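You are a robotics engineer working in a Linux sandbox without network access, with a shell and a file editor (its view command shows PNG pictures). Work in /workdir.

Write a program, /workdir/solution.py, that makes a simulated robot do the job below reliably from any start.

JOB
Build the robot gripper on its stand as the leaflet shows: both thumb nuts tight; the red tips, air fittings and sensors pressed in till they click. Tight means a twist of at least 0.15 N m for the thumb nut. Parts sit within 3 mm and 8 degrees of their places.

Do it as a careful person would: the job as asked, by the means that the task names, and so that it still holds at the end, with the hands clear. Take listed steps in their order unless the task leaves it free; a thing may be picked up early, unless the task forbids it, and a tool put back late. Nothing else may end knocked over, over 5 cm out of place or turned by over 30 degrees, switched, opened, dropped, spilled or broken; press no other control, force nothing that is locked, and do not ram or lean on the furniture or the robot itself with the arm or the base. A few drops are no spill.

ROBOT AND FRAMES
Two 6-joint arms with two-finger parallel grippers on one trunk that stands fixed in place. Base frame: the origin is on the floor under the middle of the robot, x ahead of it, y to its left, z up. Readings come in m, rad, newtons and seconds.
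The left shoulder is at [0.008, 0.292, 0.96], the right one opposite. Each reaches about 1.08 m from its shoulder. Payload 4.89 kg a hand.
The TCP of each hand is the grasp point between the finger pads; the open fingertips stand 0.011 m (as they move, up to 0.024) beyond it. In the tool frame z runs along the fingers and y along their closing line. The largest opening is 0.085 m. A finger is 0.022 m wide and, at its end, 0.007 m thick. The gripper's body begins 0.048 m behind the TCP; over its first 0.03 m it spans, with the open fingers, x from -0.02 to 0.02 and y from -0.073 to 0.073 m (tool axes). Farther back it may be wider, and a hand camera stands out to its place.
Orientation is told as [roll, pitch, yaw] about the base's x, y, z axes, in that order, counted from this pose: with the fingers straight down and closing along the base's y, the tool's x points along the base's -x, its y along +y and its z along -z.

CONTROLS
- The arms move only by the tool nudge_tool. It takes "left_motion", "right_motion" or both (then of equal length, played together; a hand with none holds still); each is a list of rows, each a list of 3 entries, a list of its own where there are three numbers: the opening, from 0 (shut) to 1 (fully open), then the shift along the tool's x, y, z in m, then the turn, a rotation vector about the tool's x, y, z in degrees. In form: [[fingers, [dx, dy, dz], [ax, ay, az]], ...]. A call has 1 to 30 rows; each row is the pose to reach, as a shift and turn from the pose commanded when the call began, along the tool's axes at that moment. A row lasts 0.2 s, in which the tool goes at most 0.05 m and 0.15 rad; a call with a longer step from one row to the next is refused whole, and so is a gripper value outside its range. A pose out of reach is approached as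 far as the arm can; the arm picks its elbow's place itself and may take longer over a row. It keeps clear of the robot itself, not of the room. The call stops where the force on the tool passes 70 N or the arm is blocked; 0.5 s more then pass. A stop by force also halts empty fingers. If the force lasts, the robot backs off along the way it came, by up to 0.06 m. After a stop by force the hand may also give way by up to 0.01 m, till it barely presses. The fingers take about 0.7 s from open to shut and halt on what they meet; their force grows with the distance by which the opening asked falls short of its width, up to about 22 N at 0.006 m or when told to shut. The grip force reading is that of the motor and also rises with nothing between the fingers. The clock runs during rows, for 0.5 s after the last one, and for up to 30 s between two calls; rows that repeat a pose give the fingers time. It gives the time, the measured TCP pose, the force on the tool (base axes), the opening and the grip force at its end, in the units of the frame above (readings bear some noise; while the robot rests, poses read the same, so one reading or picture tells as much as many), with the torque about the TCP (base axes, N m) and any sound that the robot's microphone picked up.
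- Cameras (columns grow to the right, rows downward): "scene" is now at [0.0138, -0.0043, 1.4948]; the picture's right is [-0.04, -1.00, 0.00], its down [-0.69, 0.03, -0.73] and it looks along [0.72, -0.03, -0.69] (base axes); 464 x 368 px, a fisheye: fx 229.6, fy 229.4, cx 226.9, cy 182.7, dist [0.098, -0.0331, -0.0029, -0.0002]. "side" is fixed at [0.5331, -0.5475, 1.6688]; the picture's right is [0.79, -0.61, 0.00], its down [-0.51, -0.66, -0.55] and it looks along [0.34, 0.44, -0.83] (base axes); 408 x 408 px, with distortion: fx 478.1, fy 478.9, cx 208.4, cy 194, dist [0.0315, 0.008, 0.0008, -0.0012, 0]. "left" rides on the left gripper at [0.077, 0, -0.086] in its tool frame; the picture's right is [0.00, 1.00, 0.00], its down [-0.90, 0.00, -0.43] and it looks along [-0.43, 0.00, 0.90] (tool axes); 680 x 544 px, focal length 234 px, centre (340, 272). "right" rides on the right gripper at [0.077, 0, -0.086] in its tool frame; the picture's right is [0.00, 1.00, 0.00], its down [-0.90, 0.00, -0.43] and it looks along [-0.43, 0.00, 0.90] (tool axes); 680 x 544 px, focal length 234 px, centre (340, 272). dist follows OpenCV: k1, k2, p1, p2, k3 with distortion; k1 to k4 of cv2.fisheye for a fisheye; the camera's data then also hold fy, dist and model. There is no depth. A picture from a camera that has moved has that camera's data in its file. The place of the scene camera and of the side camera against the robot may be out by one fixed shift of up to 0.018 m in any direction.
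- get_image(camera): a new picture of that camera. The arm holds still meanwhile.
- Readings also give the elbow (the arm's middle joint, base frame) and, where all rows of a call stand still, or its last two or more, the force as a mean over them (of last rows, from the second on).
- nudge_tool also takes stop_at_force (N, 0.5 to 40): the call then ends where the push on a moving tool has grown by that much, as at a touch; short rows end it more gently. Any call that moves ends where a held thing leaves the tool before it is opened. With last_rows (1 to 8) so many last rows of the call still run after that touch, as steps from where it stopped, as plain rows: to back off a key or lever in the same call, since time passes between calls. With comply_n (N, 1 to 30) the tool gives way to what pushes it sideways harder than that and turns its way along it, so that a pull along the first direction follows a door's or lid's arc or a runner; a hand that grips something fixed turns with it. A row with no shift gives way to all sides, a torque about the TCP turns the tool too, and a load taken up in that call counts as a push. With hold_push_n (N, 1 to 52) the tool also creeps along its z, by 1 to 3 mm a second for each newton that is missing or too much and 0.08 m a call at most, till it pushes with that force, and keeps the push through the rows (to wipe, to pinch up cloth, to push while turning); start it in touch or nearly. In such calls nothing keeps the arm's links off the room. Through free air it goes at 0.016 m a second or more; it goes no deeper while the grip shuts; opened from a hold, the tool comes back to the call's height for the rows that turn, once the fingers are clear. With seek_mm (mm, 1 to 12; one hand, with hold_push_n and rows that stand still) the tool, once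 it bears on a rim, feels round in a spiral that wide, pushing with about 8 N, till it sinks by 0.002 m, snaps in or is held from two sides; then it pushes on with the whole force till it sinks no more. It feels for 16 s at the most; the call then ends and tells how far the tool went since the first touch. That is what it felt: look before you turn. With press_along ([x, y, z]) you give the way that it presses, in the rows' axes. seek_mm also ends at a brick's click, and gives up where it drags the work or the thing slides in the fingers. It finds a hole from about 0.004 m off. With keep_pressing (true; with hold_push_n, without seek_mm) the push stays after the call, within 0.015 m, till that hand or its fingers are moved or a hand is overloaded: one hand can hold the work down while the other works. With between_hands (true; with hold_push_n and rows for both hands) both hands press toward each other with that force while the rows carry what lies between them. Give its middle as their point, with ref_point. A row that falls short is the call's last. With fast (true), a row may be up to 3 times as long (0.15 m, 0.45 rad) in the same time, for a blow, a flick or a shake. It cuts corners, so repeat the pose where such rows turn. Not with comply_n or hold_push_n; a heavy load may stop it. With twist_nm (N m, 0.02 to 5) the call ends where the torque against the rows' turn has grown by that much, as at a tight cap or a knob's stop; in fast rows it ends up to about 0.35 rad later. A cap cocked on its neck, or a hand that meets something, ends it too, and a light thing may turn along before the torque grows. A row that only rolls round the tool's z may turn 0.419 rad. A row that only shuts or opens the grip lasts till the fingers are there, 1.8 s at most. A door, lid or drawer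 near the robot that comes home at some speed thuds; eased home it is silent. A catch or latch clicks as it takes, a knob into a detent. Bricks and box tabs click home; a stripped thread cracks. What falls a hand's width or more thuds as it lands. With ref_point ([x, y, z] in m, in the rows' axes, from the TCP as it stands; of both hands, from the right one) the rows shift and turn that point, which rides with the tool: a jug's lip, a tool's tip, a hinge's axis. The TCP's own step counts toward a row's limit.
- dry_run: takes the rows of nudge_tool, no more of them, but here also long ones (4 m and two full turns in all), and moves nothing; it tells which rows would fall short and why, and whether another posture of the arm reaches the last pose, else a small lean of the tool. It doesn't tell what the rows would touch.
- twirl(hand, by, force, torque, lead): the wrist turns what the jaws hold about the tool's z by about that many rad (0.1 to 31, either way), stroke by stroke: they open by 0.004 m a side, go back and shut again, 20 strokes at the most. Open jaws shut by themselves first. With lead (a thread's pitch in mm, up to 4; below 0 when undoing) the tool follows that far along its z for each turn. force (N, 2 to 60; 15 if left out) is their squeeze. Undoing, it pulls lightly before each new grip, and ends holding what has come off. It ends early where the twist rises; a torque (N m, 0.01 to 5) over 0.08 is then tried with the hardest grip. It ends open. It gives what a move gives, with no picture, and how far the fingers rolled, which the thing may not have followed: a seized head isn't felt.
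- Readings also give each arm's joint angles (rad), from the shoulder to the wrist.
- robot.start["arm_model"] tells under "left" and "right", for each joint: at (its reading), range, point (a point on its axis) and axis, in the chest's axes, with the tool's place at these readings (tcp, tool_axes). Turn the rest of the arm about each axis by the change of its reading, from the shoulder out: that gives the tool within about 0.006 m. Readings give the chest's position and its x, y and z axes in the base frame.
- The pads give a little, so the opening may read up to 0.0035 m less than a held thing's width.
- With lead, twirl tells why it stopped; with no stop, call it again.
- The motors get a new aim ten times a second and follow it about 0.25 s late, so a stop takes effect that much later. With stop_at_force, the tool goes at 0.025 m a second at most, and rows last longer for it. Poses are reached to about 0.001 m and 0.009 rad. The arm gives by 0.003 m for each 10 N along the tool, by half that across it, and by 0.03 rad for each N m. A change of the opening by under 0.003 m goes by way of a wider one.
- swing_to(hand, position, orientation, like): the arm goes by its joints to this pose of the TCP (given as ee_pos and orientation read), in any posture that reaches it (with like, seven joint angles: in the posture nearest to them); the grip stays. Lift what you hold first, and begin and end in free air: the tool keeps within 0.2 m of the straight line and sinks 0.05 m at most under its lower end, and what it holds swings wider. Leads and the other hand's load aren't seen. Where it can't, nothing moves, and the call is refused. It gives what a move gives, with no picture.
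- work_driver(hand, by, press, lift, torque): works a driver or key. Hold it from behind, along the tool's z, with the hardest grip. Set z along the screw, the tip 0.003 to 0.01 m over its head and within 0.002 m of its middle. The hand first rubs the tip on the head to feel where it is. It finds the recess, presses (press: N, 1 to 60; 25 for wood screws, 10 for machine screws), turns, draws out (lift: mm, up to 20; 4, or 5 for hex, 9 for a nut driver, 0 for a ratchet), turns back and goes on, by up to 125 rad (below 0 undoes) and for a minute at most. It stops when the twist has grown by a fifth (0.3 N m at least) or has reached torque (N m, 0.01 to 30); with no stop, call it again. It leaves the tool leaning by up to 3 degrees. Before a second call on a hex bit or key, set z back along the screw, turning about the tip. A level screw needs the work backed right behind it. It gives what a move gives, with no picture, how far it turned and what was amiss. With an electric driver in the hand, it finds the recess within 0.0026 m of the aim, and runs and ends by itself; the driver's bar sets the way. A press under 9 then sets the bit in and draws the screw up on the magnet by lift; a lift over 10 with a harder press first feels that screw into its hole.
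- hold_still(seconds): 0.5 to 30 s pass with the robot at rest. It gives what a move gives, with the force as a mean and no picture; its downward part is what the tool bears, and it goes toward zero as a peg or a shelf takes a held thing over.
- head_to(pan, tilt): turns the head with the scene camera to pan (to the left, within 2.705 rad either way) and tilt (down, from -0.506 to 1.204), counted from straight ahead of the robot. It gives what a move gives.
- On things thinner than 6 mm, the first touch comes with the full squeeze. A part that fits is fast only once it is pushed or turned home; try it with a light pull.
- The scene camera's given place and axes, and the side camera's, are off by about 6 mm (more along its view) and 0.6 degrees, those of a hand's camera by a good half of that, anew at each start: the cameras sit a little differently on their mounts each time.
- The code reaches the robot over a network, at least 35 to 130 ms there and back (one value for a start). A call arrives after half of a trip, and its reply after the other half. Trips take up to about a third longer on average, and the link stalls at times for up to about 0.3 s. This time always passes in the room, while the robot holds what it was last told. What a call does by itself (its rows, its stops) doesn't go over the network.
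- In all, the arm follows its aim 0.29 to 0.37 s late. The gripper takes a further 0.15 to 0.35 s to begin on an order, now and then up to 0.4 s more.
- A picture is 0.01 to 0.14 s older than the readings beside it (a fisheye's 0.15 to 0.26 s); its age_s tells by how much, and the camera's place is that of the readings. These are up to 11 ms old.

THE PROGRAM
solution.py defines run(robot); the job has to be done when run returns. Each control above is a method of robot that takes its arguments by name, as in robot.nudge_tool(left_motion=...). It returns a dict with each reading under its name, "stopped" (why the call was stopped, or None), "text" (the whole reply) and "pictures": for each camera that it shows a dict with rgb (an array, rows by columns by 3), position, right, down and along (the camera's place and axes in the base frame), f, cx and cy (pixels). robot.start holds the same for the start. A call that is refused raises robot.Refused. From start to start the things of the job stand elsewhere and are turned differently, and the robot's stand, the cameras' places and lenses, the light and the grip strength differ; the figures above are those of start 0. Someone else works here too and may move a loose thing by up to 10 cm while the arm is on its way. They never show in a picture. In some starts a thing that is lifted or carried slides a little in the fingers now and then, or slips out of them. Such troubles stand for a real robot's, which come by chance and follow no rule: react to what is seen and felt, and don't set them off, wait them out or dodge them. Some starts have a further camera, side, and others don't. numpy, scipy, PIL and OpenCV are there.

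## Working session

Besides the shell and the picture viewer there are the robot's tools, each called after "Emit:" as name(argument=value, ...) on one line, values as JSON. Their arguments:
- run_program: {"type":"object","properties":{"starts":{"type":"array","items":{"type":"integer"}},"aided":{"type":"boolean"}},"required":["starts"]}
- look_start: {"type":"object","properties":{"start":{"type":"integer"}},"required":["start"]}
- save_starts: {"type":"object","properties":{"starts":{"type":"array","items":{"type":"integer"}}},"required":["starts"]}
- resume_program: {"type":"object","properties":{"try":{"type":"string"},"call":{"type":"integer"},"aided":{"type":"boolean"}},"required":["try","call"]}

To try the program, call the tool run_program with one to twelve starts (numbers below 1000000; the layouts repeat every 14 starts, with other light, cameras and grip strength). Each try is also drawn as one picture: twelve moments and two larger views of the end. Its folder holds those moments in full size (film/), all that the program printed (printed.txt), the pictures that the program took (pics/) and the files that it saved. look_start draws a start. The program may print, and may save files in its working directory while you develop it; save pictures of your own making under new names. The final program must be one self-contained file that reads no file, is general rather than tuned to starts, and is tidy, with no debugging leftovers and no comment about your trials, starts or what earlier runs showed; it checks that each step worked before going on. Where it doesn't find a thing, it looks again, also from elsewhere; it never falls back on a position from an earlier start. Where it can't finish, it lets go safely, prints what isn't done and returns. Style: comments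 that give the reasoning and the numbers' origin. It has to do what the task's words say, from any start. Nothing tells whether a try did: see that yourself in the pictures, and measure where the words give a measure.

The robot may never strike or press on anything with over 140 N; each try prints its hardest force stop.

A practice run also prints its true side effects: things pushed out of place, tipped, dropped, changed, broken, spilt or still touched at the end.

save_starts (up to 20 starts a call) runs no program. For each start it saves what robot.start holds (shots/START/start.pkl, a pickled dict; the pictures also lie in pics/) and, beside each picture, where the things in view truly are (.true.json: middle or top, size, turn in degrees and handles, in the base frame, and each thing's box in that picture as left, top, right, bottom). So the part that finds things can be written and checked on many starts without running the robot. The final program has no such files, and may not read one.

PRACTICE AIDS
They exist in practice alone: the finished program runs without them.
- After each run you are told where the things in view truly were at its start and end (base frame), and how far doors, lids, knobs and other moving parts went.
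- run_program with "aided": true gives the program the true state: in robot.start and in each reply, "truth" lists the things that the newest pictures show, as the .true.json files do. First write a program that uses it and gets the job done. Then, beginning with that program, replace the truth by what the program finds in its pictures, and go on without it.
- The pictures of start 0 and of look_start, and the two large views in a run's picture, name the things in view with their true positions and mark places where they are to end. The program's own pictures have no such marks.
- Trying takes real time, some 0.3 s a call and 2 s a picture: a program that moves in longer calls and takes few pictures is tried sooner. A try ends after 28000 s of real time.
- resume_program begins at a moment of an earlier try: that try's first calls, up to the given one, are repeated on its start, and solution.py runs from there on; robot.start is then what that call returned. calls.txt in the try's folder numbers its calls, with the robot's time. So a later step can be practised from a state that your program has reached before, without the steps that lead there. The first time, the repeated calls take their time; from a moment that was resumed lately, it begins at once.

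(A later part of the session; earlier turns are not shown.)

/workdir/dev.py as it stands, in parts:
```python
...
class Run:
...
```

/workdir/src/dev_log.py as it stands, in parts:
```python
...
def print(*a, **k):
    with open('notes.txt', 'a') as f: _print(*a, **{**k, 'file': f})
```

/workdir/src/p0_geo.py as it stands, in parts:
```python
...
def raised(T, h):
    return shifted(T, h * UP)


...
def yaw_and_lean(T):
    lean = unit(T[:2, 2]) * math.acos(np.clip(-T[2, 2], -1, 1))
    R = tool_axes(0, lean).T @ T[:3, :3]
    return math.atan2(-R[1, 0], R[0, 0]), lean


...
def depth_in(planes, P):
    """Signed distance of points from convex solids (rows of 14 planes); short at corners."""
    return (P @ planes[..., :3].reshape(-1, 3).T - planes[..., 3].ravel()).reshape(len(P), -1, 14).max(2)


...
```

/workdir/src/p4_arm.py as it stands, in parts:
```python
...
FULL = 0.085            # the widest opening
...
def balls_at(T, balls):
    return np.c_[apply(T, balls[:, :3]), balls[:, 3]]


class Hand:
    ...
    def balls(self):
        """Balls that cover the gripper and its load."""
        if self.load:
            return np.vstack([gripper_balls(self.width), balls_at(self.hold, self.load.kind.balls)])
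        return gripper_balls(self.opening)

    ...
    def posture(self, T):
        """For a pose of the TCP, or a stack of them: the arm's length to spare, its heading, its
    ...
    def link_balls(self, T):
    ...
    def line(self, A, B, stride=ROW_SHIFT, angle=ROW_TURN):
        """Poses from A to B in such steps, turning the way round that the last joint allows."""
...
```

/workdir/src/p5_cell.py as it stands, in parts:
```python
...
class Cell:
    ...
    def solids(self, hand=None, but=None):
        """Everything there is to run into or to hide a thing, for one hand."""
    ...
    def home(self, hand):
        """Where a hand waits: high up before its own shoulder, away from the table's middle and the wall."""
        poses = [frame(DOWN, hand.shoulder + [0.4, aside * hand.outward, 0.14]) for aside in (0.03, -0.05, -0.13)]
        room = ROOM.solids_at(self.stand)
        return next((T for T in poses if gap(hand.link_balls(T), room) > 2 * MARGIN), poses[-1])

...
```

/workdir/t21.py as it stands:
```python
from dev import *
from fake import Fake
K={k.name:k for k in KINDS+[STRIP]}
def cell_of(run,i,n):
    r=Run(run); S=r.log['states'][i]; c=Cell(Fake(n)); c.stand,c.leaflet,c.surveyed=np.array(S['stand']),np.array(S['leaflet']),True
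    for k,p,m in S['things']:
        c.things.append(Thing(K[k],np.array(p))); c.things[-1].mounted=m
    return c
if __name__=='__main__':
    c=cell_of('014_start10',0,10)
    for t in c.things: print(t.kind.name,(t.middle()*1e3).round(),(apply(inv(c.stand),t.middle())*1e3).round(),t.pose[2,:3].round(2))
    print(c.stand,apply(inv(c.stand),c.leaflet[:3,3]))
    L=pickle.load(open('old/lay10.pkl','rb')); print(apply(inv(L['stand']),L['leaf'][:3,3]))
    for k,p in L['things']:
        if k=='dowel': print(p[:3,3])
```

Emit:
run_program(starts=[3,12,1,4])

```text
start 3: the program ran to its end; ended at 1745 s after 777 calls; force stops 0; side effects: none; picture: runs/019_start3/film.png
truly, at the start (base frame, m): adapter plate middle [1.04, 0.487, 0.747], turned 63.0 degrees; gripper housing middle [0.903, 0.392, 0.758], turned -103.0 degrees; pinion middle [0.917, 0.524, 0.75], turned 79.0 degrees; cover plate middle [0.763, 0.327, 0.756], turned -61.0 degrees; short dowel middle [0.671, 0.017, 0.754], turned 103.0 degrees; toothed rack middle [0.677, 0.362, 0.757], turned 98.0 degrees; spacer collar middle [1.064, -0.103, 0.744], turned 9.0 degrees; gripper finger middle [0.684, 0.133, 0.77], turned -154.0 degrees; short dowel middle [0.94, 0.068, 0.754], turned -34.0 degrees; toothed rack middle [0.828, 0.534, 0.757], turned 7.0 degrees; spacer collar middle [0.73, -0.163, 0.744], turned -157.0 degrees; gripper finger middle [0.746, 0.184, 0.77], turned -127.0 degrees; thumb nut middle [0.748, 0.064, 0.749], turned 55.0 degrees; finger tip middle [0.797, -0.155, 0.751], turned 168.0 degrees; air fitting middle [0.859, -0.145, 0.759], turned 140.0 degrees; jaw sensor middle [0.881, -0.021, 0.764], turned -59.0 degrees
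truly, at the end (base frame, m): adapter plate middle [1.04, 0.487, 0.747], turned 63.0 degrees; gripper housing middle [0.903, 0.392, 0.758], turned -103.0 degrees; pinion middle [0.818, 0.46, 0.75], turned -60.0 degrees; cover plate middle [0.763, 0.326, 0.756], turned -61.0 degrees; short dowel middle [0.679, 0.021, 0.754], turned 53.0 degrees; toothed rack middle [0.702, 0.458, 0.757], turned 120.0 degrees; spacer collar middle [1.064, -0.103, 0.744], turned 9.0 degrees; gripper finger middle [0.684, 0.133, 0.77], turned -154.0 degrees; short dowel middle [0.94, 0.068, 0.754], turned -34.0 degrees; toothed rack middle [0.828, 0.534, 0.757], turned 7.0 degrees; spacer collar middle [0.73, -0.163, 0.744], turned -157.0 degrees; gripper finger middle [0.746, 0.184, 0.77], turned -127.0 degrees; thumb nut middle [0.748, 0.064, 0.749], turned 55.0 degrees; finger tip middle [0.797, -0.155, 0.751], turned 168.0 degrees; air fitting middle [0.859, -0.145, 0.759], turned 140.0 degrees; jaw sensor middle [0.704, -0.058, 0.765], turned -87.0 degrees
UNDONE ['dowel'] calls 777

start 12: the program ran to its end; ended at 1883 s after 828 calls; force stops 0; side effects: none; picture: runs/019_start12/film.png
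truly, at the start (base frame, m): adapter plate middle [0.847, 0.206, 0.747], turned -96.0 degrees; gripper housing middle [0.785, 0.32, 0.758], turned -1.0 degrees; pinion middle [0.94, 0.433, 0.75], turned 109.0 degrees; cover plate middle [0.696, 0.117, 0.756], turned -105.0 degrees; short dowel middle [0.871, -0.173, 0.754], turned -60.0 degrees; toothed rack middle [0.743, 0.417, 0.757], turned 11.0 degrees; spacer collar middle [1.023, -0.295, 0.744], turned -44.0 degrees; gripper finger middle [0.828, -0.166, 0.77], turned -18.0 degrees; short dowel middle [0.858, -0.038, 0.754], turned 72.0 degrees; toothed rack middle [0.872, 0.43, 0.757], turned -137.0 degrees; spacer collar middle [0.792, 0.005, 0.744], turned 44.0 degrees; gripper finger middle [0.942, 0.109, 0.77], turned -157.0 degrees; thumb nut middle [0.678, -0.195, 0.749], turned 110.0 degrees; finger tip middle [0.635, -0.146, 0.751], turned -62.0 degrees; air fitting middle [0.67, -0.074, 0.759], turned -151.0 degrees; jaw sensor middle [0.641, -0.255, 0.764], turned 133.0 degrees
truly, at the end (base frame, m): adapter plate middle [0.847, 0.206, 0.747], turned -96.0 degrees; gripper housing middle [0.785, 0.32, 0.758], turned -1.0 degrees; pinion middle [0.76, 0.222, 0.75], turned 106.0 degrees; cover plate middle [0.696, 0.117, 0.756], turned -105.0 degrees; short dowel middle [0.871, -0.173, 0.754], turned -60.0 degrees; toothed rack middle [0.755, 0.405, 0.757], turned -30.0 degrees; spacer collar middle [1.023, -0.295, 0.744], turned -44.0 degrees; gripper finger middle [0.828, -0.166, 0.77], turned -18.0 degrees; short dowel middle [0.839, -0.256, 0.754], turned -3.0 degrees; toothed rack middle [0.872, 0.43, 0.757], turned -137.0 degrees; spacer collar middle [0.792, 0.005, 0.744], turned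 44.0 degrees; gripper finger middle [0.942, 0.109, 0.77], turned -157.0 degrees; thumb nut middle [0.679, -0.199, 0.749], turned 40.0 degrees; finger tip middle [0.719, -0.117, 0.751], turned 150.0 degrees; air fitting middle [0.757, -0.236, 0.759], turned -180.0 degrees; jaw sensor middle [0.682, -0.278, 0.764], turned 166.0 degrees
UNDONE ['dowel'] calls 828

start 1: the program ran to its end; ended at 1265 s after 622 calls; force stops 0; side effects: none; picture: runs/019_start1/film.png
truly, at the start (base frame, m): adapter plate middle [0.663, 0.104, 0.747], turned -103.0 degrees; gripper housing middle [0.866, 0.324, 0.758], turned -89.0 degrees; pinion middle [1.102, 0.39, 0.75], turned 127.0 degrees; cover plate middle [0.685, 0.25, 0.756], turned -103.0 degrees; short dowel middle [0.725, -0.153, 0.754], turned -160.0 degrees; toothed rack middle [0.747, 0.403, 0.757], turned -178.0 degrees; spacer collar middle [0.975, -0.176, 0.744], turned -108.0 degrees; gripper finger middle [0.68, 0.001, 0.77], turned 37.0 degrees; short dowel middle [0.816, 0.018, 0.754], turned 94.0 degrees; toothed rack middle [0.913, 0.449, 0.757], turned -17.0 degrees; spacer collar middle [0.736, -0.195, 0.744], turned -50.0 degrees; gripper finger middle [1.014, -0.24, 0.77], turned 101.0 degrees; thumb nut middle [0.921, 0.098, 0.749], turned -66.0 degrees; finger tip middle [0.777, 0.221, 0.751], turned -43.0 degrees; air fitting middle [0.804, -0.1, 0.759], turned 86.0 degrees; jaw sensor middle [0.801, -0.053, 0.764], turned 103.0 degrees
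truly, at the end (base frame, m): adapter plate middle [0.663, 0.104, 0.747], turned -103.0 degrees; gripper housing middle [0.866, 0.324, 0.758], turned -89.0 degrees; pinion middle [0.772, 0.305, 0.75], turned 68.0 degrees; cover plate middle [0.685, 0.25, 0.756], turned -103.0 degrees; short dowel middle [0.679, -0.148, 0.754], turned 2.0 degrees; toothed rack middle [0.738, 0.417, 0.757], turned -59.0 degrees; spacer collar middle [0.975, -0.176, 0.744], turned -108.0 degrees; gripper finger middle [0.68, 0.001, 0.77], turned 37.0 degrees; short dowel middle [0.816, 0.018, 0.754], turned 94.0 degrees; toothed rack middle [0.913, 0.449, 0.757], turned -17.0 degrees; spacer collar middle [0.736, -0.195, 0.744], turned -50.0 degrees; gripper finger middle [1.014, -0.24, 0.77], turned 101.0 degrees; thumb nut middle [0.921, 0.098, 0.749], turned -66.0 degrees; finger tip middle [0.777, 0.221, 0.751], turned -43.0 degrees; air fitting middle [0.682, -0.228, 0.759], turned -112.0 degrees; jaw sensor middle [0.801, -0.053, 0.764], turned 103.0 degrees
UNDONE ['dowel'] calls 622

start 4: the program ran to its end; ended at 484 s after 190 calls; force stops 0; side effects: gr nut1 on the floor; picture: runs/019_start4/film.png
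truly, at the start (base frame, m): adapter plate middle [0.841, 0.18, 0.747], turned 79.0 degrees; gripper housing middle [0.928, 0.311, 0.758], turned -169.0 degrees; pinion middle [0.798, 0.28, 0.75], turned -36.0 degrees; cover plate middle [0.732, 0.145, 0.756], turned -85.0 degrees; short dowel middle [0.738, -0.379, 0.754], turned -110.0 degrees; toothed rack middle [0.711, 0.243, 0.757], turned -173.0 degrees; spacer collar middle [0.7, 0.021, 0.744], turned 118.0 degrees; gripper finger middle [0.932, -0.038, 0.77], turned -42.0 degrees; short dowel middle [1.001, -0.233, 0.754], turned -6.0 degrees; toothed rack middle [0.744, 0.35, 0.757], turned -93.0 degrees; spacer collar middle [1.003, -0.276, 0.744], turned -161.0 degrees; gripper finger middle [0.721, -0.116, 0.77], turned -175.0 degrees; thumb nut middle [0.695, -0.193, 0.749], turned -3.0 degrees; finger tip middle [0.781, -0.001, 0.751], turned -17.0 degrees; air fitting middle [0.743, -0.297, 0.759], turned 28.0 degrees; jaw sensor middle [0.847, -0.157, 0.764], turned 158.0 degrees
truly, at the end (base frame, m): adapter plate middle [0.841, 0.18, 0.747], turned 79.0 degrees; gripper housing middle [0.928, 0.311, 0.758], turned -169.0 degrees; pinion middle [0.798, 0.28, 0.75], turned -36.0 degrees; cover plate middle [0.732, 0.145, 0.756], turned -85.0 degrees; short dowel middle [0.738, -0.379, 0.754], turned -110.0 degrees; toothed rack middle [0.711, 0.243, 0.757], turned -173.0 degrees; spacer collar middle [0.7, 0.021, 0.744], turned 118.0 degrees; gripper finger middle [0.932, -0.038, 0.77], turned -42.0 degrees; short dowel middle [1.001, -0.233, 0.754], turned -6.0 degrees; toothed rack middle [0.744, 0.35, 0.757], turned -93.0 degrees; spacer collar middle [1.003, -0.276, 0.744], turned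 -161.0 degrees; gripper finger middle [0.721, -0.116, 0.77], turned -175.0 degrees; thumb nut middle [0.695, -0.193, 0.749], turned -3.0 degrees; finger tip middle [0.781, -0.001, 0.751], turned -17.0 degrees; air fitting middle [0.743, -0.297, 0.759], turned 28.0 degrees; jaw sensor middle [0.847, -0.157, 0.764], turned 158.0 degrees
UNDONE ['dowel'] calls 190
```

```bash
cd /workdir; sed -n 1,30p /tmp/top.log; for n in 4 1; do echo "=== $n"; grep -v -E "hover|shut|hold |\] set" runs/019_start$n/notes.txt | sed 's/array//g; s/np.float64//g' | cut -c1-130 | head -90; done
```

```text
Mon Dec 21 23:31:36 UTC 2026
  PID USER      PR  NI    VIRT    RES    SHR S  %CPU  %MEM     TIME+ COMMAND
    1 root      10 -10   68024  15740   9276 S   0.0   0.4   0:39.68 process_a+
    2 root      20   0       0      0      0 S   0.0   0.0   0:00.01 kthreadd
    3 root      20   0       0      0      0 S   0.0   0.0   0:00.00 pool_work+
    4 root       0 -20       0      0      0 I   0.0   0.0   0:00.00 kworker/R+
    5 root       0 -20       0      0      0 I   0.0   0.0   0:00.00 kworker/R+
    6 root       0 -20       0      0      0 I   0.0   0.0   0:00.00 kworker/R+
    7 root       0 -20       0      0      0 I   0.0   0.0   0:00.00 kworker/R+
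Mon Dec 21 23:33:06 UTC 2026
  PID USER      PR  NI    VIRT    RES    SHR S  %CPU  %MEM     TIME+ COMMAND
 5711 agent     20   0  795552 417216  53512 R  78.3  10.2   0:30.16 python3.13
 5694 agent     20   0  738508 352860  51344 R  41.2   8.6   0:28.63 python3.13
 5719 agent     20   0  784800 404836  51876 R  37.1   9.9   0:28.09 python3.13
 5712 agent     20   0   19200  15612   8780 S   4.1   0.4   0:00.40 python3.13
 5715 agent     20   0  699620 319000  51592 S   4.1   7.8   0:25.32 python3.13
    1 root      10 -10   68592  16392   9276 S   0.0   0.4   0:40.13 process_a+
    2 root      20   0       0      0      0 S   0.0   0.0   0:00.01 kthreadd
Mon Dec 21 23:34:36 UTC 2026
  PID USER      PR  NI    VIRT    RES    SHR S  %CPU  %MEM     TIME+ COMMAND
 5719 agent     20   0  795556 417500  53776 R  97.0  10.2   1:31.02 python3.13
 5694 agent     20   0  812256 433656  53244 R  92.2  10.6   1:02.24 python3.13
    1 root      10 -10   68600  16400   9276 S   0.0   0.4   0:40.23 process_a+
    2 root      20   0       0      0      0 S   0.0   0.0   0:00.01 kthreadd
    3 root      20   0       0      0      0 S   0.0   0.0   0:00.00 pool_work+
    4 root       0 -20       0      0      0 I   0.0   0.0   0:00.00 kworker/R+
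    5 root       0 -20       0      0      0 I   0.0   0.0   0:00.00 kworker/R+
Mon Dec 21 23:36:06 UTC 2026
  PID USER      PR  NI    VIRT    RES    SHR S  %CPU  %MEM     TIME+ COMMAND
 5694 agent     20   0  980784 572436  54044 R  99.0  14.0   1:50.61 python3.13
=== 4
[53] #### mess thumb nut [-0.  0. -1.]
[53] mess to [ 1. -0.  0.]
[53] == thumb nut right False 1.67 (0.0, 0.52, -4.0) 2.09
[77] relook [('thumb nut', ([ 678., -265.,  750.]), ([0.97, 0.26, 0.  ]), 0.66)]
[77] mess to [ 0.64  0.   -0.77]
[77] == thumb nut right False 0.43 (0.0, 2.09, 0.0) 3.07
[99] relook [('thumb nut', ([ 665., -263.,  748.]), ([-0.,  0., -1.]), 0.63)]
[99] #### right thumb nut [-0.  0. -1.]
[99] right to [ 0.91 -0.   -0.42]
[99] == thumb nut right False 1.1 (0.0, 2.36, -7.5) -0.03
[107] TROUBLE the fingers didn't get the thumb nut [ 657.3 -262.7  765.8]
[116] found [('thumb nut', ([ 738., -211.,  748.]), ([-0.,  0., -1.]), (0.72))]
[116] right to [ 0.91 -0.   -0.42]
[116] == thumb nut right False 1.1 (0.0, 2.36, -7.5) -0.03
[138] relook [('thumb nut', ([ 784., -208.,  750.]), ([0.97, 0.26, 0.  ]), 0.67)]
[138] right to [-0.  0.  1.]
[138] == thumb nut left False 1.41 (0.0, -0.92, 0.0) 1.43
[148] TROUBLE no clear way for the left hand [ 769.4 -213.2  795.6]
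Traceback (most recent call last):
  File "solution.py", line 1986, in attempt
    self.set_down(carry.hand, carry.end, carry.place, carry.doubtful)
    ~~~~~~~~~~~~~^^^^^^^^^^^^^^^^^^^^^^^^^^^^^^^^^^^^^^^^^^^^^^^^^^^^
  File "solution.py", line 1786, in set_down
    self.cell.travel(hand, raised(pose, LIFT) @ inv(hand.hold))
    ~~~~~~~~~~~~~~~~^^^^^^^^^^^^^^^^^^^^^^^^^^^^^^^^^^^^^^^^^^^
  File "solution.py", line 1243, in travel
    hand.follow(self.route(hand, goal))
                ~~~~~~~~~~^^^^^^^^^^^^
  File "solution.py", line 1216, in route
    raise NoWay(f"no clear way for the {hand.side} hand")
<run_path>.NoWay: no clear way for the left hand

During handling of the above exception, another exception occurred:

Traceback (most recent call last):
  File "solution.py", line 2163, in run
    note('right to', c.end[2, :3]); w.attempt(c)
                                    ~~~~~~~~~^^^
  File "solution.py", line 1990, in attempt
    self.recover(carry, step)
    ~~~~~~~~~~~~^^^^^^^^^^^^^
  File "solution.py", line 1934, in recover
    return self.set_down(hand, *((carry.start, carry.pick) if carry.final else (carry.end, carry.place)), True)
           ~~~~~~~~~~~~~^^^^^^^^^^^^^^^^^^^^^^^^^^^^^^^^^^^^^^^^^^^^^^^^^^^^^^^^^^^^^^^^^^^^^^^^^^^^^^^^^^^^^^^
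  File "solution.py", line 1786, in set_down
    self.cell.travel(hand, raised(pose, LIFT) @ inv(hand.hold))
    ~~~~~~~~~~~~~~~~^^^^^^^^^^^^^^^^^^^^^^^^^^^^^^^^^^^^^^^^^^^
  File "solution.py", line 1243, in travel
    hand.follow(self.route(hand, goal))
                ~~~~~~~~~~^^^^^^^^^^^^
  File "solution.py", line 1216, in route
    raise NoWay(f"no clear way for the {hand.side} hand")
<run_path>.NoWay: no clear way for the left hand

[148] #### mess red tip [-0.  0. -1.]
[148] mess to [-1. -0.  0.]
[148] == red tip right False 1.48 (0.0, -1.05, 0.0) 1.57
[148] TROUBLE no clear way for the left hand [ 459.7 -451.2 1099.8]
Traceback (most recent call last):
  File "solution.py", line 1982, in attempt
    self.pick(carry)
    ~~~~~~~~~^^^^^^^
  File "solution.py", line 1729, in pick
    self.cell.travel(hand, above)
    ~~~~~~~~~~~~~~~~^^^^^^^^^^^^^
  File "solution.py", line 1242, in travel
    self.park(other)
    ~~~~~~~~~^^^^^^^
  File "solution.py", line 1253, in park
    hand.follow(self.route(hand, self.home(hand)))
                ~~~~~~~~~~^^^^^^^^^^^^^^^^^^^^^^^
  File "solution.py", line 1216, in route
    raise NoWay(f"no clear way for the {hand.side} hand")
<run_path>.NoWay: no clear way for the left hand

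During handling of the above exception, another exception occurred:

Traceback (most recent call last):
  File "solution.py", line 2157, in run
    note('mess to', c.end[2, :3]); w.attempt(c)
                                   ~~~~~~~~~^^^
  File "solution.py", line 1990, in attempt
    self.recover(carry, step)
    ~~~~~~~~~~~~^^^^^^^^^^^^^
  File "solution.py", line 1955, in recover
    cell.search(thing.kind, views)
    ~~~~~~~~~~~^^^^^^^^^^^^^^^^^^^
  File "solution.py", line 1434, in search
    views = views + self.look_at(hand, points[[self.nearer_hand(p) is hand for p in points]], 7, height, views)
                    ~~~~~~~~~~~~^^^^^^^^^^^^^^^^^^^^^^^^^^^^^^^^^^^^^^^^^^^^^^^^^^^^^^^^^^^^^^^^^^^^^^^^^^^^^^^
=== 1
[52] #### mess thumb nut [-0.  0. -1.]
[52] mess to [-1.  0.  0.]
[52] == thumb nut right False 2.01 (0.0, -0.52, 4.0) 2.09
[81] relook [('thumb nut', ([739.,  53., 750.]), ([0.97, 0.26, 0.  ]), 0.75)]
[81] mess to [ 0.64  0.   -0.77]
[81] == thumb nut left False 0.45 (0.0, 1.83, 0.0) 1.81
[106] relook [('thumb nut', ([733.,  56., 748.]), ([-0.,  0., -1.]), 0.75)]
[106] #### right thumb nut [-0.  0. -1.]
[106] right to [-0.91  0.   -0.42]
[106] == thumb nut left False 1.12 (0.0, -2.36, 7.5) -0.03
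[135] relook [('thumb nut', ([735.,  56., 750.]), ([0.97, 0.26, 0.  ]), 0.74)]
[135] right to [0. 0. 1.]
[135] == thumb nut right False 1.75 (0.0, -0.79, 0.0) 2.66
[163] relook [('thumb nut', ([739.,  53., 749.]), ([0., 0., 1.]), 0.84)]
[163] #### now thumb nut [0. 0. 1.] [739.44  52.99 748.95]
[163] #### mess red tip [-0.  0. -1.]
[163] mess to [1. 0. 0.]
[163] == red tip right False 1.53 (0.0, 0.79, 0.0) 5.14
[189] relook [('red tip', ([718., -69., 748.]), ([1., 0., 0.]), 0.66)]
[189] mess to [ 0.  0. -1.]
[189] == red tip left False 3.11 (0.0, 2.09, -4.0) -3.89
[215] relook [('red tip', ([718., -68., 750.]), ([0., 0., 1.]), 0.64)]
[215] mess to [-1. -0.  0.]
[215] == red tip right False 1.72 (0.0, -1.05, 0.0) 2.97
[237] relook [('red tip', ([719., -71., 748.]), ([1., 0., 0.]), 0.68)]
[237] #### right red tip [1. 0. 0.]
[237] right to [-0.  0.  1.]
[237] == red tip right False 1.38 (0.0, -0.92, 0.0) 2.71
[260] relook [('red tip', ([719., -68., 750.]), ([0., 0., 1.]), 0.65)]
[260] #### now red tip [0. 0. 1.] [719.28 -68.02 750.15]
[260] #### mess pinion [-0.  0. -1.]
[260] mess to [ 1. -0.  0.]
[260] == pinion left False 1.78 (0.0, 0.79, -4.0) 4.33
[287] relook [('pinion', ([781., 316., 749.]), ([0.97, 0.26, 0.  ]), 0.65)]
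[287] mess to [-0.  0. -1.]
[287] == pinion left False 2.14 (1.0, 2.09, 0.0) -3.63
[308] relook [('pinion', ([780., 313., 752.]), ([-0.,  0., -1.]), 0.76)]
[308] #### right pinion [-0.  0. -1.]
[308] right to [ 1. -0.  0.]
[308] == pinion left False 1.77 (1.0, 2.36, 4.0) 2.11
[318] TROUBLE the pinion slipped out of the fingers [733.9 312.1 814.5]
[327] found [('pinion', ([777., 274., 749.]), ([0.97, 0.26, 0.  ]), (0.67))]
[327] right to [-0.57  0.    0.82]
[327] == pinion left False 0.91 (1.0, -1.05, 4.0) -8.59
[350] relook [('pinion', ([772., 304., 748.]), ([0., 0., 1.]), 0.74)]
[350] #### now pinion [0. 0. 1.] [772.15 304.47 748.  ]
[350] #### mess air fitting [-0.  0. -1.]
[350] mess to [-1.   -0.    0.01]
[350] == air fitting right False 1.68 (0.0, -0.79, 7.5) 13.87
[376] relook [('air fitting', ([ 683., -227.,  746.]), ([0.97, 0.26, 0.01]), 0.6)]
[376] mess to [-0.  0. -1.]
[376] == air fitting right False 2.22 (0.0, 2.62, 4.0) 24.27
[386] TROUBLE the fingers didn't get the air fitting [ 675.9 -219.4  762.9]
[397] found [('air fitting', ([ 682., -229.,  746.]), ([0.97, 0.26, 0.01]), (0.6))]
[397] mess to [-0.  0. -1.]
[397] == air fitting right False 3.22 (0.0, 2.62, 4.0) 24.27
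[424] relook [('air fitting', ([ 679., -228.,  758.]), ([-0.,  0., -1.]), 0.64)]
[424] #### right air fitting [-0.  0. -1.]
[424] right to [1.   0.   0.01]
[424] == air fitting right False 2.18 (0.0, 2.62, 4.0) 24.27
[434] TROUBLE the fingers didn't get the air fitting [ 662.8 -227.9  768.8]
[443] found [('air fitting', ([ 679., -228.,  758.]), ([-0.,  0., -1.]), (0.64))]
[443] right to [1.   0.   0.01]
[443] == air fitting right False 2.19 (0.0, 2.62, 4.0) 24.27
[466] relook [('air fitting', ([ 675., -231.,  746.]), ([0.97, 0.26, 0.01]), 0.58)]
[466] right to [-0.  0.  1.]
[466] == air fitting right False 1.57 (0.0, 0.92, -4.0) 17.11
[489] relook [('air fitting', ([ 682., -227.,  759.]), ([0., 0., 1.]), 0.72)]
[489] #### now air fitting [0. 0. 1.] [ 681.9  -227.48  759.03]
[489] #### mess rack [0. 1. 0.]
[489] mess to [-0.  1.  0.]
[489] == rack left False 1.93 (1.0, -0.79, 4.0, 1.0) 12.32
[515] relook [('rack', ([738., 412., 746.]), ([0., 1., 0.]), 0.72)]
[515] #### right rack [0. 1. 0.]
[515] right to [-0. -0.  1.]
[515] == rack left False 1.91 (1.0, -0.79, 4.0, 1.0) 12.32
[537] relook [('rack', ([740., 414., 751.]), ([0., 0., 1.]), 0.72)]
[537] #### now rack [0. 0. 1.] [740.44 413.78 750.53]
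[537] #### mess sensor [ 0.96  0.26 -0.06]
[537] mess to [-1.    0.   -0.06]
[537] == sensor right False 2.06 (0.0, -1.05, 7.5) 19.88
[560] relook [('sensor', ([ 799., -150.,  748.]), ([ 0.96,  0.26, -0.06]), 0.6)]
[560] #### right sensor [ 0.96  0.26 -0.06]
[560] right to [-0.  0.  1.]
[560] == sensor right False 1.7 (0.0, -0.92, 4.0) 24.61
[584] relook [('sensor', ([ 798., -148.,  762.]), ([0., 0., 1.]), 0.69)]
[584] #### now sensor [0. 0. 1.] [ 798.27 -148.12  762.41]
[584] #### mess dowel [0.97 0.26 0.  ]
[584] mess to [-1.  0.  0.]
[584] == dowel right False 2.3 (0.0, -2.62, -4.0) 5.13
```

```bash
cd /workdir && for n in 3 12; do echo "=== $n"; grep -E "####|TROUBLE|relook|found|rummage|Error|NoWay" runs/019_start$n/notes.txt | sed 's/array//g; s/np.float64//g; s/  */ /g' | cut -c1-110 | head -70; done; grep -h -B1 "didn't get" runs/019_start*/notes.txt | cut -c1-120
```

```text
=== 3
[84] rummage 1.37 0.69 [939.65 67.86 753.82] [0. 0. 1.]
[84] #### mess thumb nut [-0. 0. -1.]
[109] relook [('thumb nut', ([678., 264., 750.]), ([0.97, 0.26, 0. ]), 0.76)]
[133] relook [('thumb nut', ([673., 262., 748.]), ([-0., 0., -1.]), 0.71)]
[133] #### right thumb nut [-0. 0. -1.]
[157] relook [('thumb nut', ([682., 264., 750.]), ([0.97, 0.26, 0. ]), 0.72)]
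[179] relook [('thumb nut', ([679., 261., 749.]), ([0., 0., 1.]), 0.77)]
[179] #### now thumb nut [0. 0. 1.] [678.5 261.46 748.95]
[179] #### mess red tip [-0. 0. -1.]
[203] relook [('red tip', ([778., -78., 748.]), ([1., 0., 0.]), 0.55)]
[227] relook [('red tip', ([778., -80., 750.]), ([0., 0., 1.]), 0.58)]
[250] relook [('red tip', ([780., -80., 748.]), ([1., 0., 0.]), 0.64)]
[250] #### right red tip [1. 0. 0.]
[275] relook [('red tip', ([779., -78., 750.]), ([0., 0., 1.]), 0.68)]
[275] #### now red tip [0. 0. 1.] [778.63 -78.16 750.15]
[275] #### mess pinion [-0. 0. -1.]
[300] relook [('pinion', ([821., 461., 749.]), ([0.97, 0.26, 0. ]), 0.63)]
[323] relook [('pinion', ([821., 461., 752.]), ([-0., 0., -1.]), 0.71)]
[323] #### right pinion [-0. 0. -1.]
[347] relook [('pinion', ([818., 462., 749.]), ([0.97, 0.26, 0. ]), 0.62)]
[348] TROUBLE the left arm fell short of its aim [810.4 442. 838.4]
[358] found [('pinion', ([819., 462., 749.]), ([0.97, 0.26, 0. ]), (0.69))]
[380] relook [('pinion', ([818., 460., 748.]), ([0., 0., 1.]), 0.72)]
[380] #### now pinion [0. 0. 1.] [817.82 459.66 747.99]
[380] #### mess air fitting [-0. 0. -1.]
[403] relook [('air fitting', ([ 677., -119., 746.]), ([0.97, 0.26, 0.01]), 0.56)]
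[426] relook [('air fitting', ([ 679., -118., 746.]), ([0.97, 0.26, 0.01]), 0.58)]
[450] relook [('air fitting', ([ 678., -117., 746.]), ([0.97, 0.26, 0.01]), 0.57)]
[450] #### right air fitting [0.97 0.26 0.01]
[475] relook [('air fitting', ([ 682., -120., 759.]), ([0., 0., 1.]), 0.63)]
[475] #### now air fitting [0. 0. 1.] [ 682.23 -120.45 759.03]
[475] #### mess rack [0. 1. 0.]
[500] relook [('rack', ([699., 462., 746.]), ([0., 1., 0.]), 0.67)]
[500] #### right rack [0. 1. 0.]
[523] relook [('rack', ([699., 462., 751.]), ([0., 0., 1.]), 0.71)]
[523] #### now rack [0. 0. 1.] [699.19 462.2 750.53]
[523] #### mess sensor [ 0.96 0.26 -0.06]
[546] relook [('sensor', ([882., -21., 762.]), ([0., 0., 1.]), 0.58)]
[567] relook [('sensor', ([ 698., -104., 748.]), ([ 0.96, 0.26, -0.06]), 0.53)]
[567] #### right sensor [ 0.96 0.26 -0.06]
[623] rummage 1.16 0.58 [691.44 -66.61 760.5 ] [-0.43 0.61 -0.67]
[653] relook [('sensor', ([691., -67., 761.]), ([-0.43, 0.61, -0.67]), 0.58)]
[736] relook [('rack', ([699., 462., 751.]), ([0., 0., 1.]), 0.72)]
IndexError: list index out of range
[736] #### mess dowel [0.97 0.26 0. ]
[762] relook [('dowel', ([679., 23., 745.]), ([0.97, 0.26, 0. ]), 0.62)]
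[762] #### right dowel [0.97 0.26 0. ]
[776] #### now dowel [-0. 0. 1.] [679.33 21.67 753.4 ]
=== 12
[52] #### mess thumb nut [-0. 0. -1.]
[75] relook [('thumb nut', ([ 681., -198., 750.]), ([0.97, 0.26, 0. ]), 0.63)]
[96] relook [('thumb nut', ([ 689., -200., 748.]), ([-0., 0., -1.]), 0.63)]
[96] #### right thumb nut [-0. 0. -1.]
[118] relook [('thumb nut', ([ 674., -201., 750.]), ([0.97, 0.26, 0. ]), 0.59)]
[140] relook [('thumb nut', ([ 680., -199., 749.]), ([0., 0., 1.]), 0.71)]
[140] #### now thumb nut [0. 0. 1.] [ 679.54 -198.67 748.95]
[140] #### mess red tip [-0. 0. -1.]
[165] relook [('red tip', ([ 719., -118., 748.]), ([1., 0., 0.]), 0.64)]
[190] relook [('red tip', ([ 719., -118., 750.]), ([0., 0., 1.]), 0.61)]
[215] relook [('red tip', ([ 720., -118., 748.]), ([1., 0., 0.]), 0.52)]
[215] #### right red tip [1. 0. 0.]
[239] relook [('red tip', ([ 720., -117., 751.]), ([0., 1., 0.]), 0.72)]
[263] relook [('red tip', ([ 719., -117., 750.]), ([0., 0., 1.]), 0.69)]
[263] #### now red tip [0. 0. 1.] [ 719.24 -117.23 750.15]
[263] #### mess pinion [-0. 0. -1.]
[292] relook [('pinion', ([757., 223., 749.]), ([0.97, 0.26, 0. ]), 0.53)]
[318] relook [('pinion', ([760., 223., 752.]), ([-0., 0., -1.]), 0.69)]
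[318] #### right pinion [-0. 0. -1.]
[345] relook [('pinion', ([759., 221., 749.]), ([0.97, 0.26, 0. ]), 0.56)]
[371] relook [('pinion', ([760., 221., 748.]), ([0., 0., 1.]), 0.7)]
[371] #### now pinion [0. 0. 1.] [759.81 221.38 747.99]
[371] #### mess air fitting [-0. 0. -1.]
[394] relook [('air fitting', ([ 760., -240., 746.]), ([0.97, 0.26, 0.01]), 0.56)]
[417] relook [('air fitting', ([ 759., -238., 746.]), ([0.97, 0.26, 0.01]), 0.61)]
[424] TROUBLE the fingers didn't get the air fitting [ 768.9 -235.2 768. ]
[433] found [('air fitting', ([ 760., -239., 746.]), ([0.97, 0.26, 0.01]), (0.58))]
[433] #### right air fitting [0.97 0.26 0.01]
[455] relook [('dowel', ([ 871., -173., 753.]), ([0., 0., 1.]), 0.52)]
[455] #### now air fitting [0. 0. 1.] [ 757.07 -236.28 759.03]
[455] #### mess rack [0. 1. 0.]
[479] relook [('rack', ([759., 402., 746.]), ([0., 1., 0.]), 0.57)]
[479] #### right rack [0. 1. 0.]
[503] relook [('rack', ([760., 403., 751.]), ([0., 0., 1.]), 0.59)]
[503] #### now rack [0. 0. 1.] [759.53 402.9 750.53]
[503] #### mess sensor [ 0.96 0.26 -0.06]
[504] TROUBLE no clear way for the right hand [ 459.3 -448.7 1100.4]
[546] found [('sensor', ([ 642., -256., 762.]), ([0., 0., 1.]), (0.55))]
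[568] relook [('sensor', ([ 679., -278., 748.]), ([ 0.96, 0.26, -0.06]), 0.51)]
[568] #### right sensor [ 0.96 0.26 -0.06]
[590] relook [('sensor', ([ 682., -278., 762.]), ([0., 0., 1.]), 0.6)]
[590] #### now sensor [0. 0. 1.] [ 682.19 -278.32 762.41]
[590] #### mess dowel [0.97 0.26 0. ]
[644] rummage 1.22 0.52 [ 837.21 -258.84 743.27] [ 0.93 0.36 -0.05]
[644] relook [('dowel', ([ 837., -259., 743.]), ([ 0.93, 0.36, -0.05]), 0.52)]
[644] #### right dowel [ 0.93 0.36 -0.05]
[697] rummage 1.01 0.43 [ 838.46 -260.26 745.67] [ 0.95 0.18 -0.24]
[697] relook [('dowel', ([ 838., -260., 746.]), ([ 0.95, 0.18, -0.24]), 0.43)]
[705] TROUBLE the dowel slipped out of the fingers [ 829.9 -260.7 774.4]
[747] rummage 1.02 0.44 [ 841.6 -261.18 742.84] [ 0.99 -0.1 0.03]
[747] found [('dowel', ([ 842., -261., 743.]), ([ 0.99, -0.1 , 0.03]), (0.44))]
[800] rummage 1.06 0.49 [ 839.87 -257.74 744.68] [0.97 0.2 0.1 ]
[800] relook [('dowel', ([ 840., -258., 745.]), ([0.97, 0.2 , 0.1 ]), 0.49)]
[827] relook [('dowel', ([ 839., -256., 753.]), ([0., 0., 1.]), 0.58)]
[827] #### now dowel [0. 0. 1.] [ 838.87 -255.81 753.4 ]
[385] shut 15.8 [1.1 1.8 0.6] [ 0.3 -0.2 -0.  -0.1 -0.  -0.1] [ 0.1  0.4 -0.6] 34.0
[386] TROUBLE the fingers didn't get the air fitting [ 675.9 -219.4  762.9]
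--
[433] shut 16.1 [0.6 0.8 0.4] [ 0.5 -0.2  0.5  0.1  0.   0.2] [ 0.2 -0.8 -1.5] 34.0
[434] TROUBLE the fingers didn't get the air fitting [ 662.8 -227.9  768.8]
--
[423] shut 15.9 [-0.   0.2 -0.6] [-0.   0.2 -0.7  0.  -0.2  0.1] [ 0.9 -0.1  0.3] 30.2
[424] TROUBLE the fingers didn't get the air fitting [ 768.9 -235.2  768. ]
--
[106] shut 11.1 [ 0.2 -0.  -0.7] [ 0.2 -0.  -0.6  0.2 -0.   0. ] [ 0.  -0.2 -0.4] 0.1
[107] TROUBLE the fingers didn't get the thumb nut [ 657.3 -262.7  765.8]
```

```bash
cd /workdir && cat > t39.py <<'EOF'
from t21 import *
def why(c,h,A,B,balls):
    S=c.solids(h)
    for T in [A]+h.line(A,B,0.03,0.2):
        d=np.minimum((depth_in(S,balls_at(T,balls)[:,:3])-balls[:,3:]).min(0),9); L=h.link_balls(T); e=(depth_in(S,L[:,:3])-L[:,3:]).min(0)
        sp,_,roll,_=h.posture(T)
        print((T[:3,3]*1e3).round(),np.round(yaw_and_lean(T)[1],2),'spare %.3f roll %.2f'%(sp,roll),'grip %.0f #%d/%d'%(d.min()*1e3,d.argmin(),len(S)),'link %.0f #%d'%(e.min()*1e3,e.argmin()))
r=Run('019_start4'); c=cell_of('019_start4',0,4)
M=[m for m in r.log['moves'] if m[-1]<=148]
for h in c.hands: h.opening=FULL; h.aim=c.home(h)
h=c.hands[1]; h.aim=M[-1][1]; h.opening=.02
why(c,h,h.aim,raised(h.aim,.15),h.balls())
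print('start3'); r=Run('019_start3'); c=cell_of('019_start3',5,3); h=c.hands[1]
for m in r.log['moves']:
    if m[-1] in (346,347,348,349): print(m[-1],m[0],(m[1][:3,3]*1e3).round(),(m[2][:3,3]*1e3).round(),np.round(yaw_and_lean(m[1])[1],2),np.round(h.posture(m[1])[:3],2),m[3],m[5]); 
    if m[-1]==348: print(m[8][:900])
EOF
python3 t39.py
```

```text
[ 769. -213.  796.] [0.62 0.2 ] spare 0.035 roll 2.22 grip 17 #54/55 link 52 #54
[ 769. -213.  821.] [0.62 0.2 ] spare 0.035 roll 2.22 grip 13 #54/55 link 44 #54
[ 769. -213.  846.] [0.62 0.2 ] spare 0.034 roll 2.22 grip 13 #54/55 link 44 #54
[ 769. -213.  871.] [0.62 0.2 ] spare 0.032 roll 2.22 grip 13 #54/55 link 44 #54
[ 769. -213.  896.] [0.62 0.2 ] spare 0.029 roll 2.22 grip 13 #54/55 link 44 #54
[ 769. -213.  921.] [0.62 0.2 ] spare 0.026 roll 2.22 grip 13 #54/55 link 44 #54
[ 769. -213.  946.] [0.62 0.2 ] spare 0.022 roll 2.22 grip 13 #54/55 link 44 #54
start3
346 left [764. 508. 854.] [765. 507. 854.] [0. 0.] [0.2  0.31 2.67] None 18
348 left [813. 439. 818.] [810. 442. 838.] [0.25 1.02] [ 0.2  -0.07  1.9 ] None 12
t: 740.4
left_ee_pos: [0.8104, 0.442, 0.8384]
left_orientation: [-0.037, 0.998, -1.854]
left_wrist_force: [0.4, -0.6, 0.5]
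left_wrist_torque: [0.02, 0.01, -0.01]
left_width: 0.0851
left_grip_force: 0.1
left_joint angles: [0.059, 0.916, 0.0, 1.438, 2.627, 2.545, -1.92]
left_elbow: [0.3975, 0.394, 1.2175]
left hand out of reach, approached as far as the arm can: row 9 (row 9: the arm would meet the robot's body; short by 0.004 m and 0.052 rad)
right_ee_pos: [0.4561, -0.451, 1.1014]
right_orientation: [0.0, 0.002, -0.002]
right_wrist_force: [-0.1, 0.6, 0.3]
right_wrist_torque: [0.01, -0.03, 0.0]
right_width: 0.0849
right_grip_force: 0.0
right_joint angles: [-0.421, -0.278, 0.0, 1.913, 1.634, 1.571, -0.419]
right_elbow: [-0.0406, -0.3668, 1.3693]
left joints allow a turn about the tool's z of: [1.047, -4.887]
chest position: [0.0, -0.0001, 0.96]
chest axes: [[1.0, -0.0001, 0.0001], [0.0001, 
349 left [810. 442. 858.] [811. 442. 858.] [0.24 0.97] [ 0.2  -0.06  1.92] None 1
```

```bash
cd /workdir && ls && ls src && wc -l src/* && cat build.sh
```

```text
__pycache__
build.sh
cal7.pkl
col.pkl
dev.py
dimfit.py
fake.py
m1.py
m2.py
mlib.py
old
pics
res.py
runs
s2.py
shots
solution.py
src
start0
t1.py
t10.py
t11.py
t12.py
t13.py
t14.py
t15.py
t16.py
t17.py
t18.py
t19.py
t2.py
t20.py
t21.py
t22.py
t23.py
t24.py
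t25.py
t26.py
t27.py
t28.py
t29.py
t3.py
t30.py
t31.py
t32.py
t33.py
t34.py
t35.py
t36.py
t37.py
t38.py
t39.py
t4.py
t5.py
t6.py
t7.py
t8.py
t9.py
tools.py
v
vis0.py
dev_drop.py
dev_exp.py
dev_log.py
dev_mess.py
dev_survey.py
p0_geo.py
p1_parts.py
p2_view.py
p3_find.py
p4_arm.py
p5_cell.py
p6_plan.py
p7_job.py
p8_act.py
p9_run.py
    63 src/dev_drop.py
    27 src/dev_exp.py
    55 src/dev_log.py
    35 src/dev_mess.py
    19 src/dev_survey.py
   220 src/p0_geo.py
   193 src/p1_parts.py
   205 src/p2_view.py
   300 src/p3_find.py
   216 src/p4_arm.py
   327 src/p5_cell.py
   194 src/p6_plan.py
    35 src/p7_job.py
   346 src/p8_act.py
    15 src/p9_run.py
  2250 total
#!/bin/bash
# usage: build.sh [dev pieces...]
cd /workdir
cat src/p[0-9]_*.py > solution.py
for d in "$@"; do cat src/dev_$d.py >> solution.py; done
python3 -m py_compile solution.py && wc -l solution.py
```

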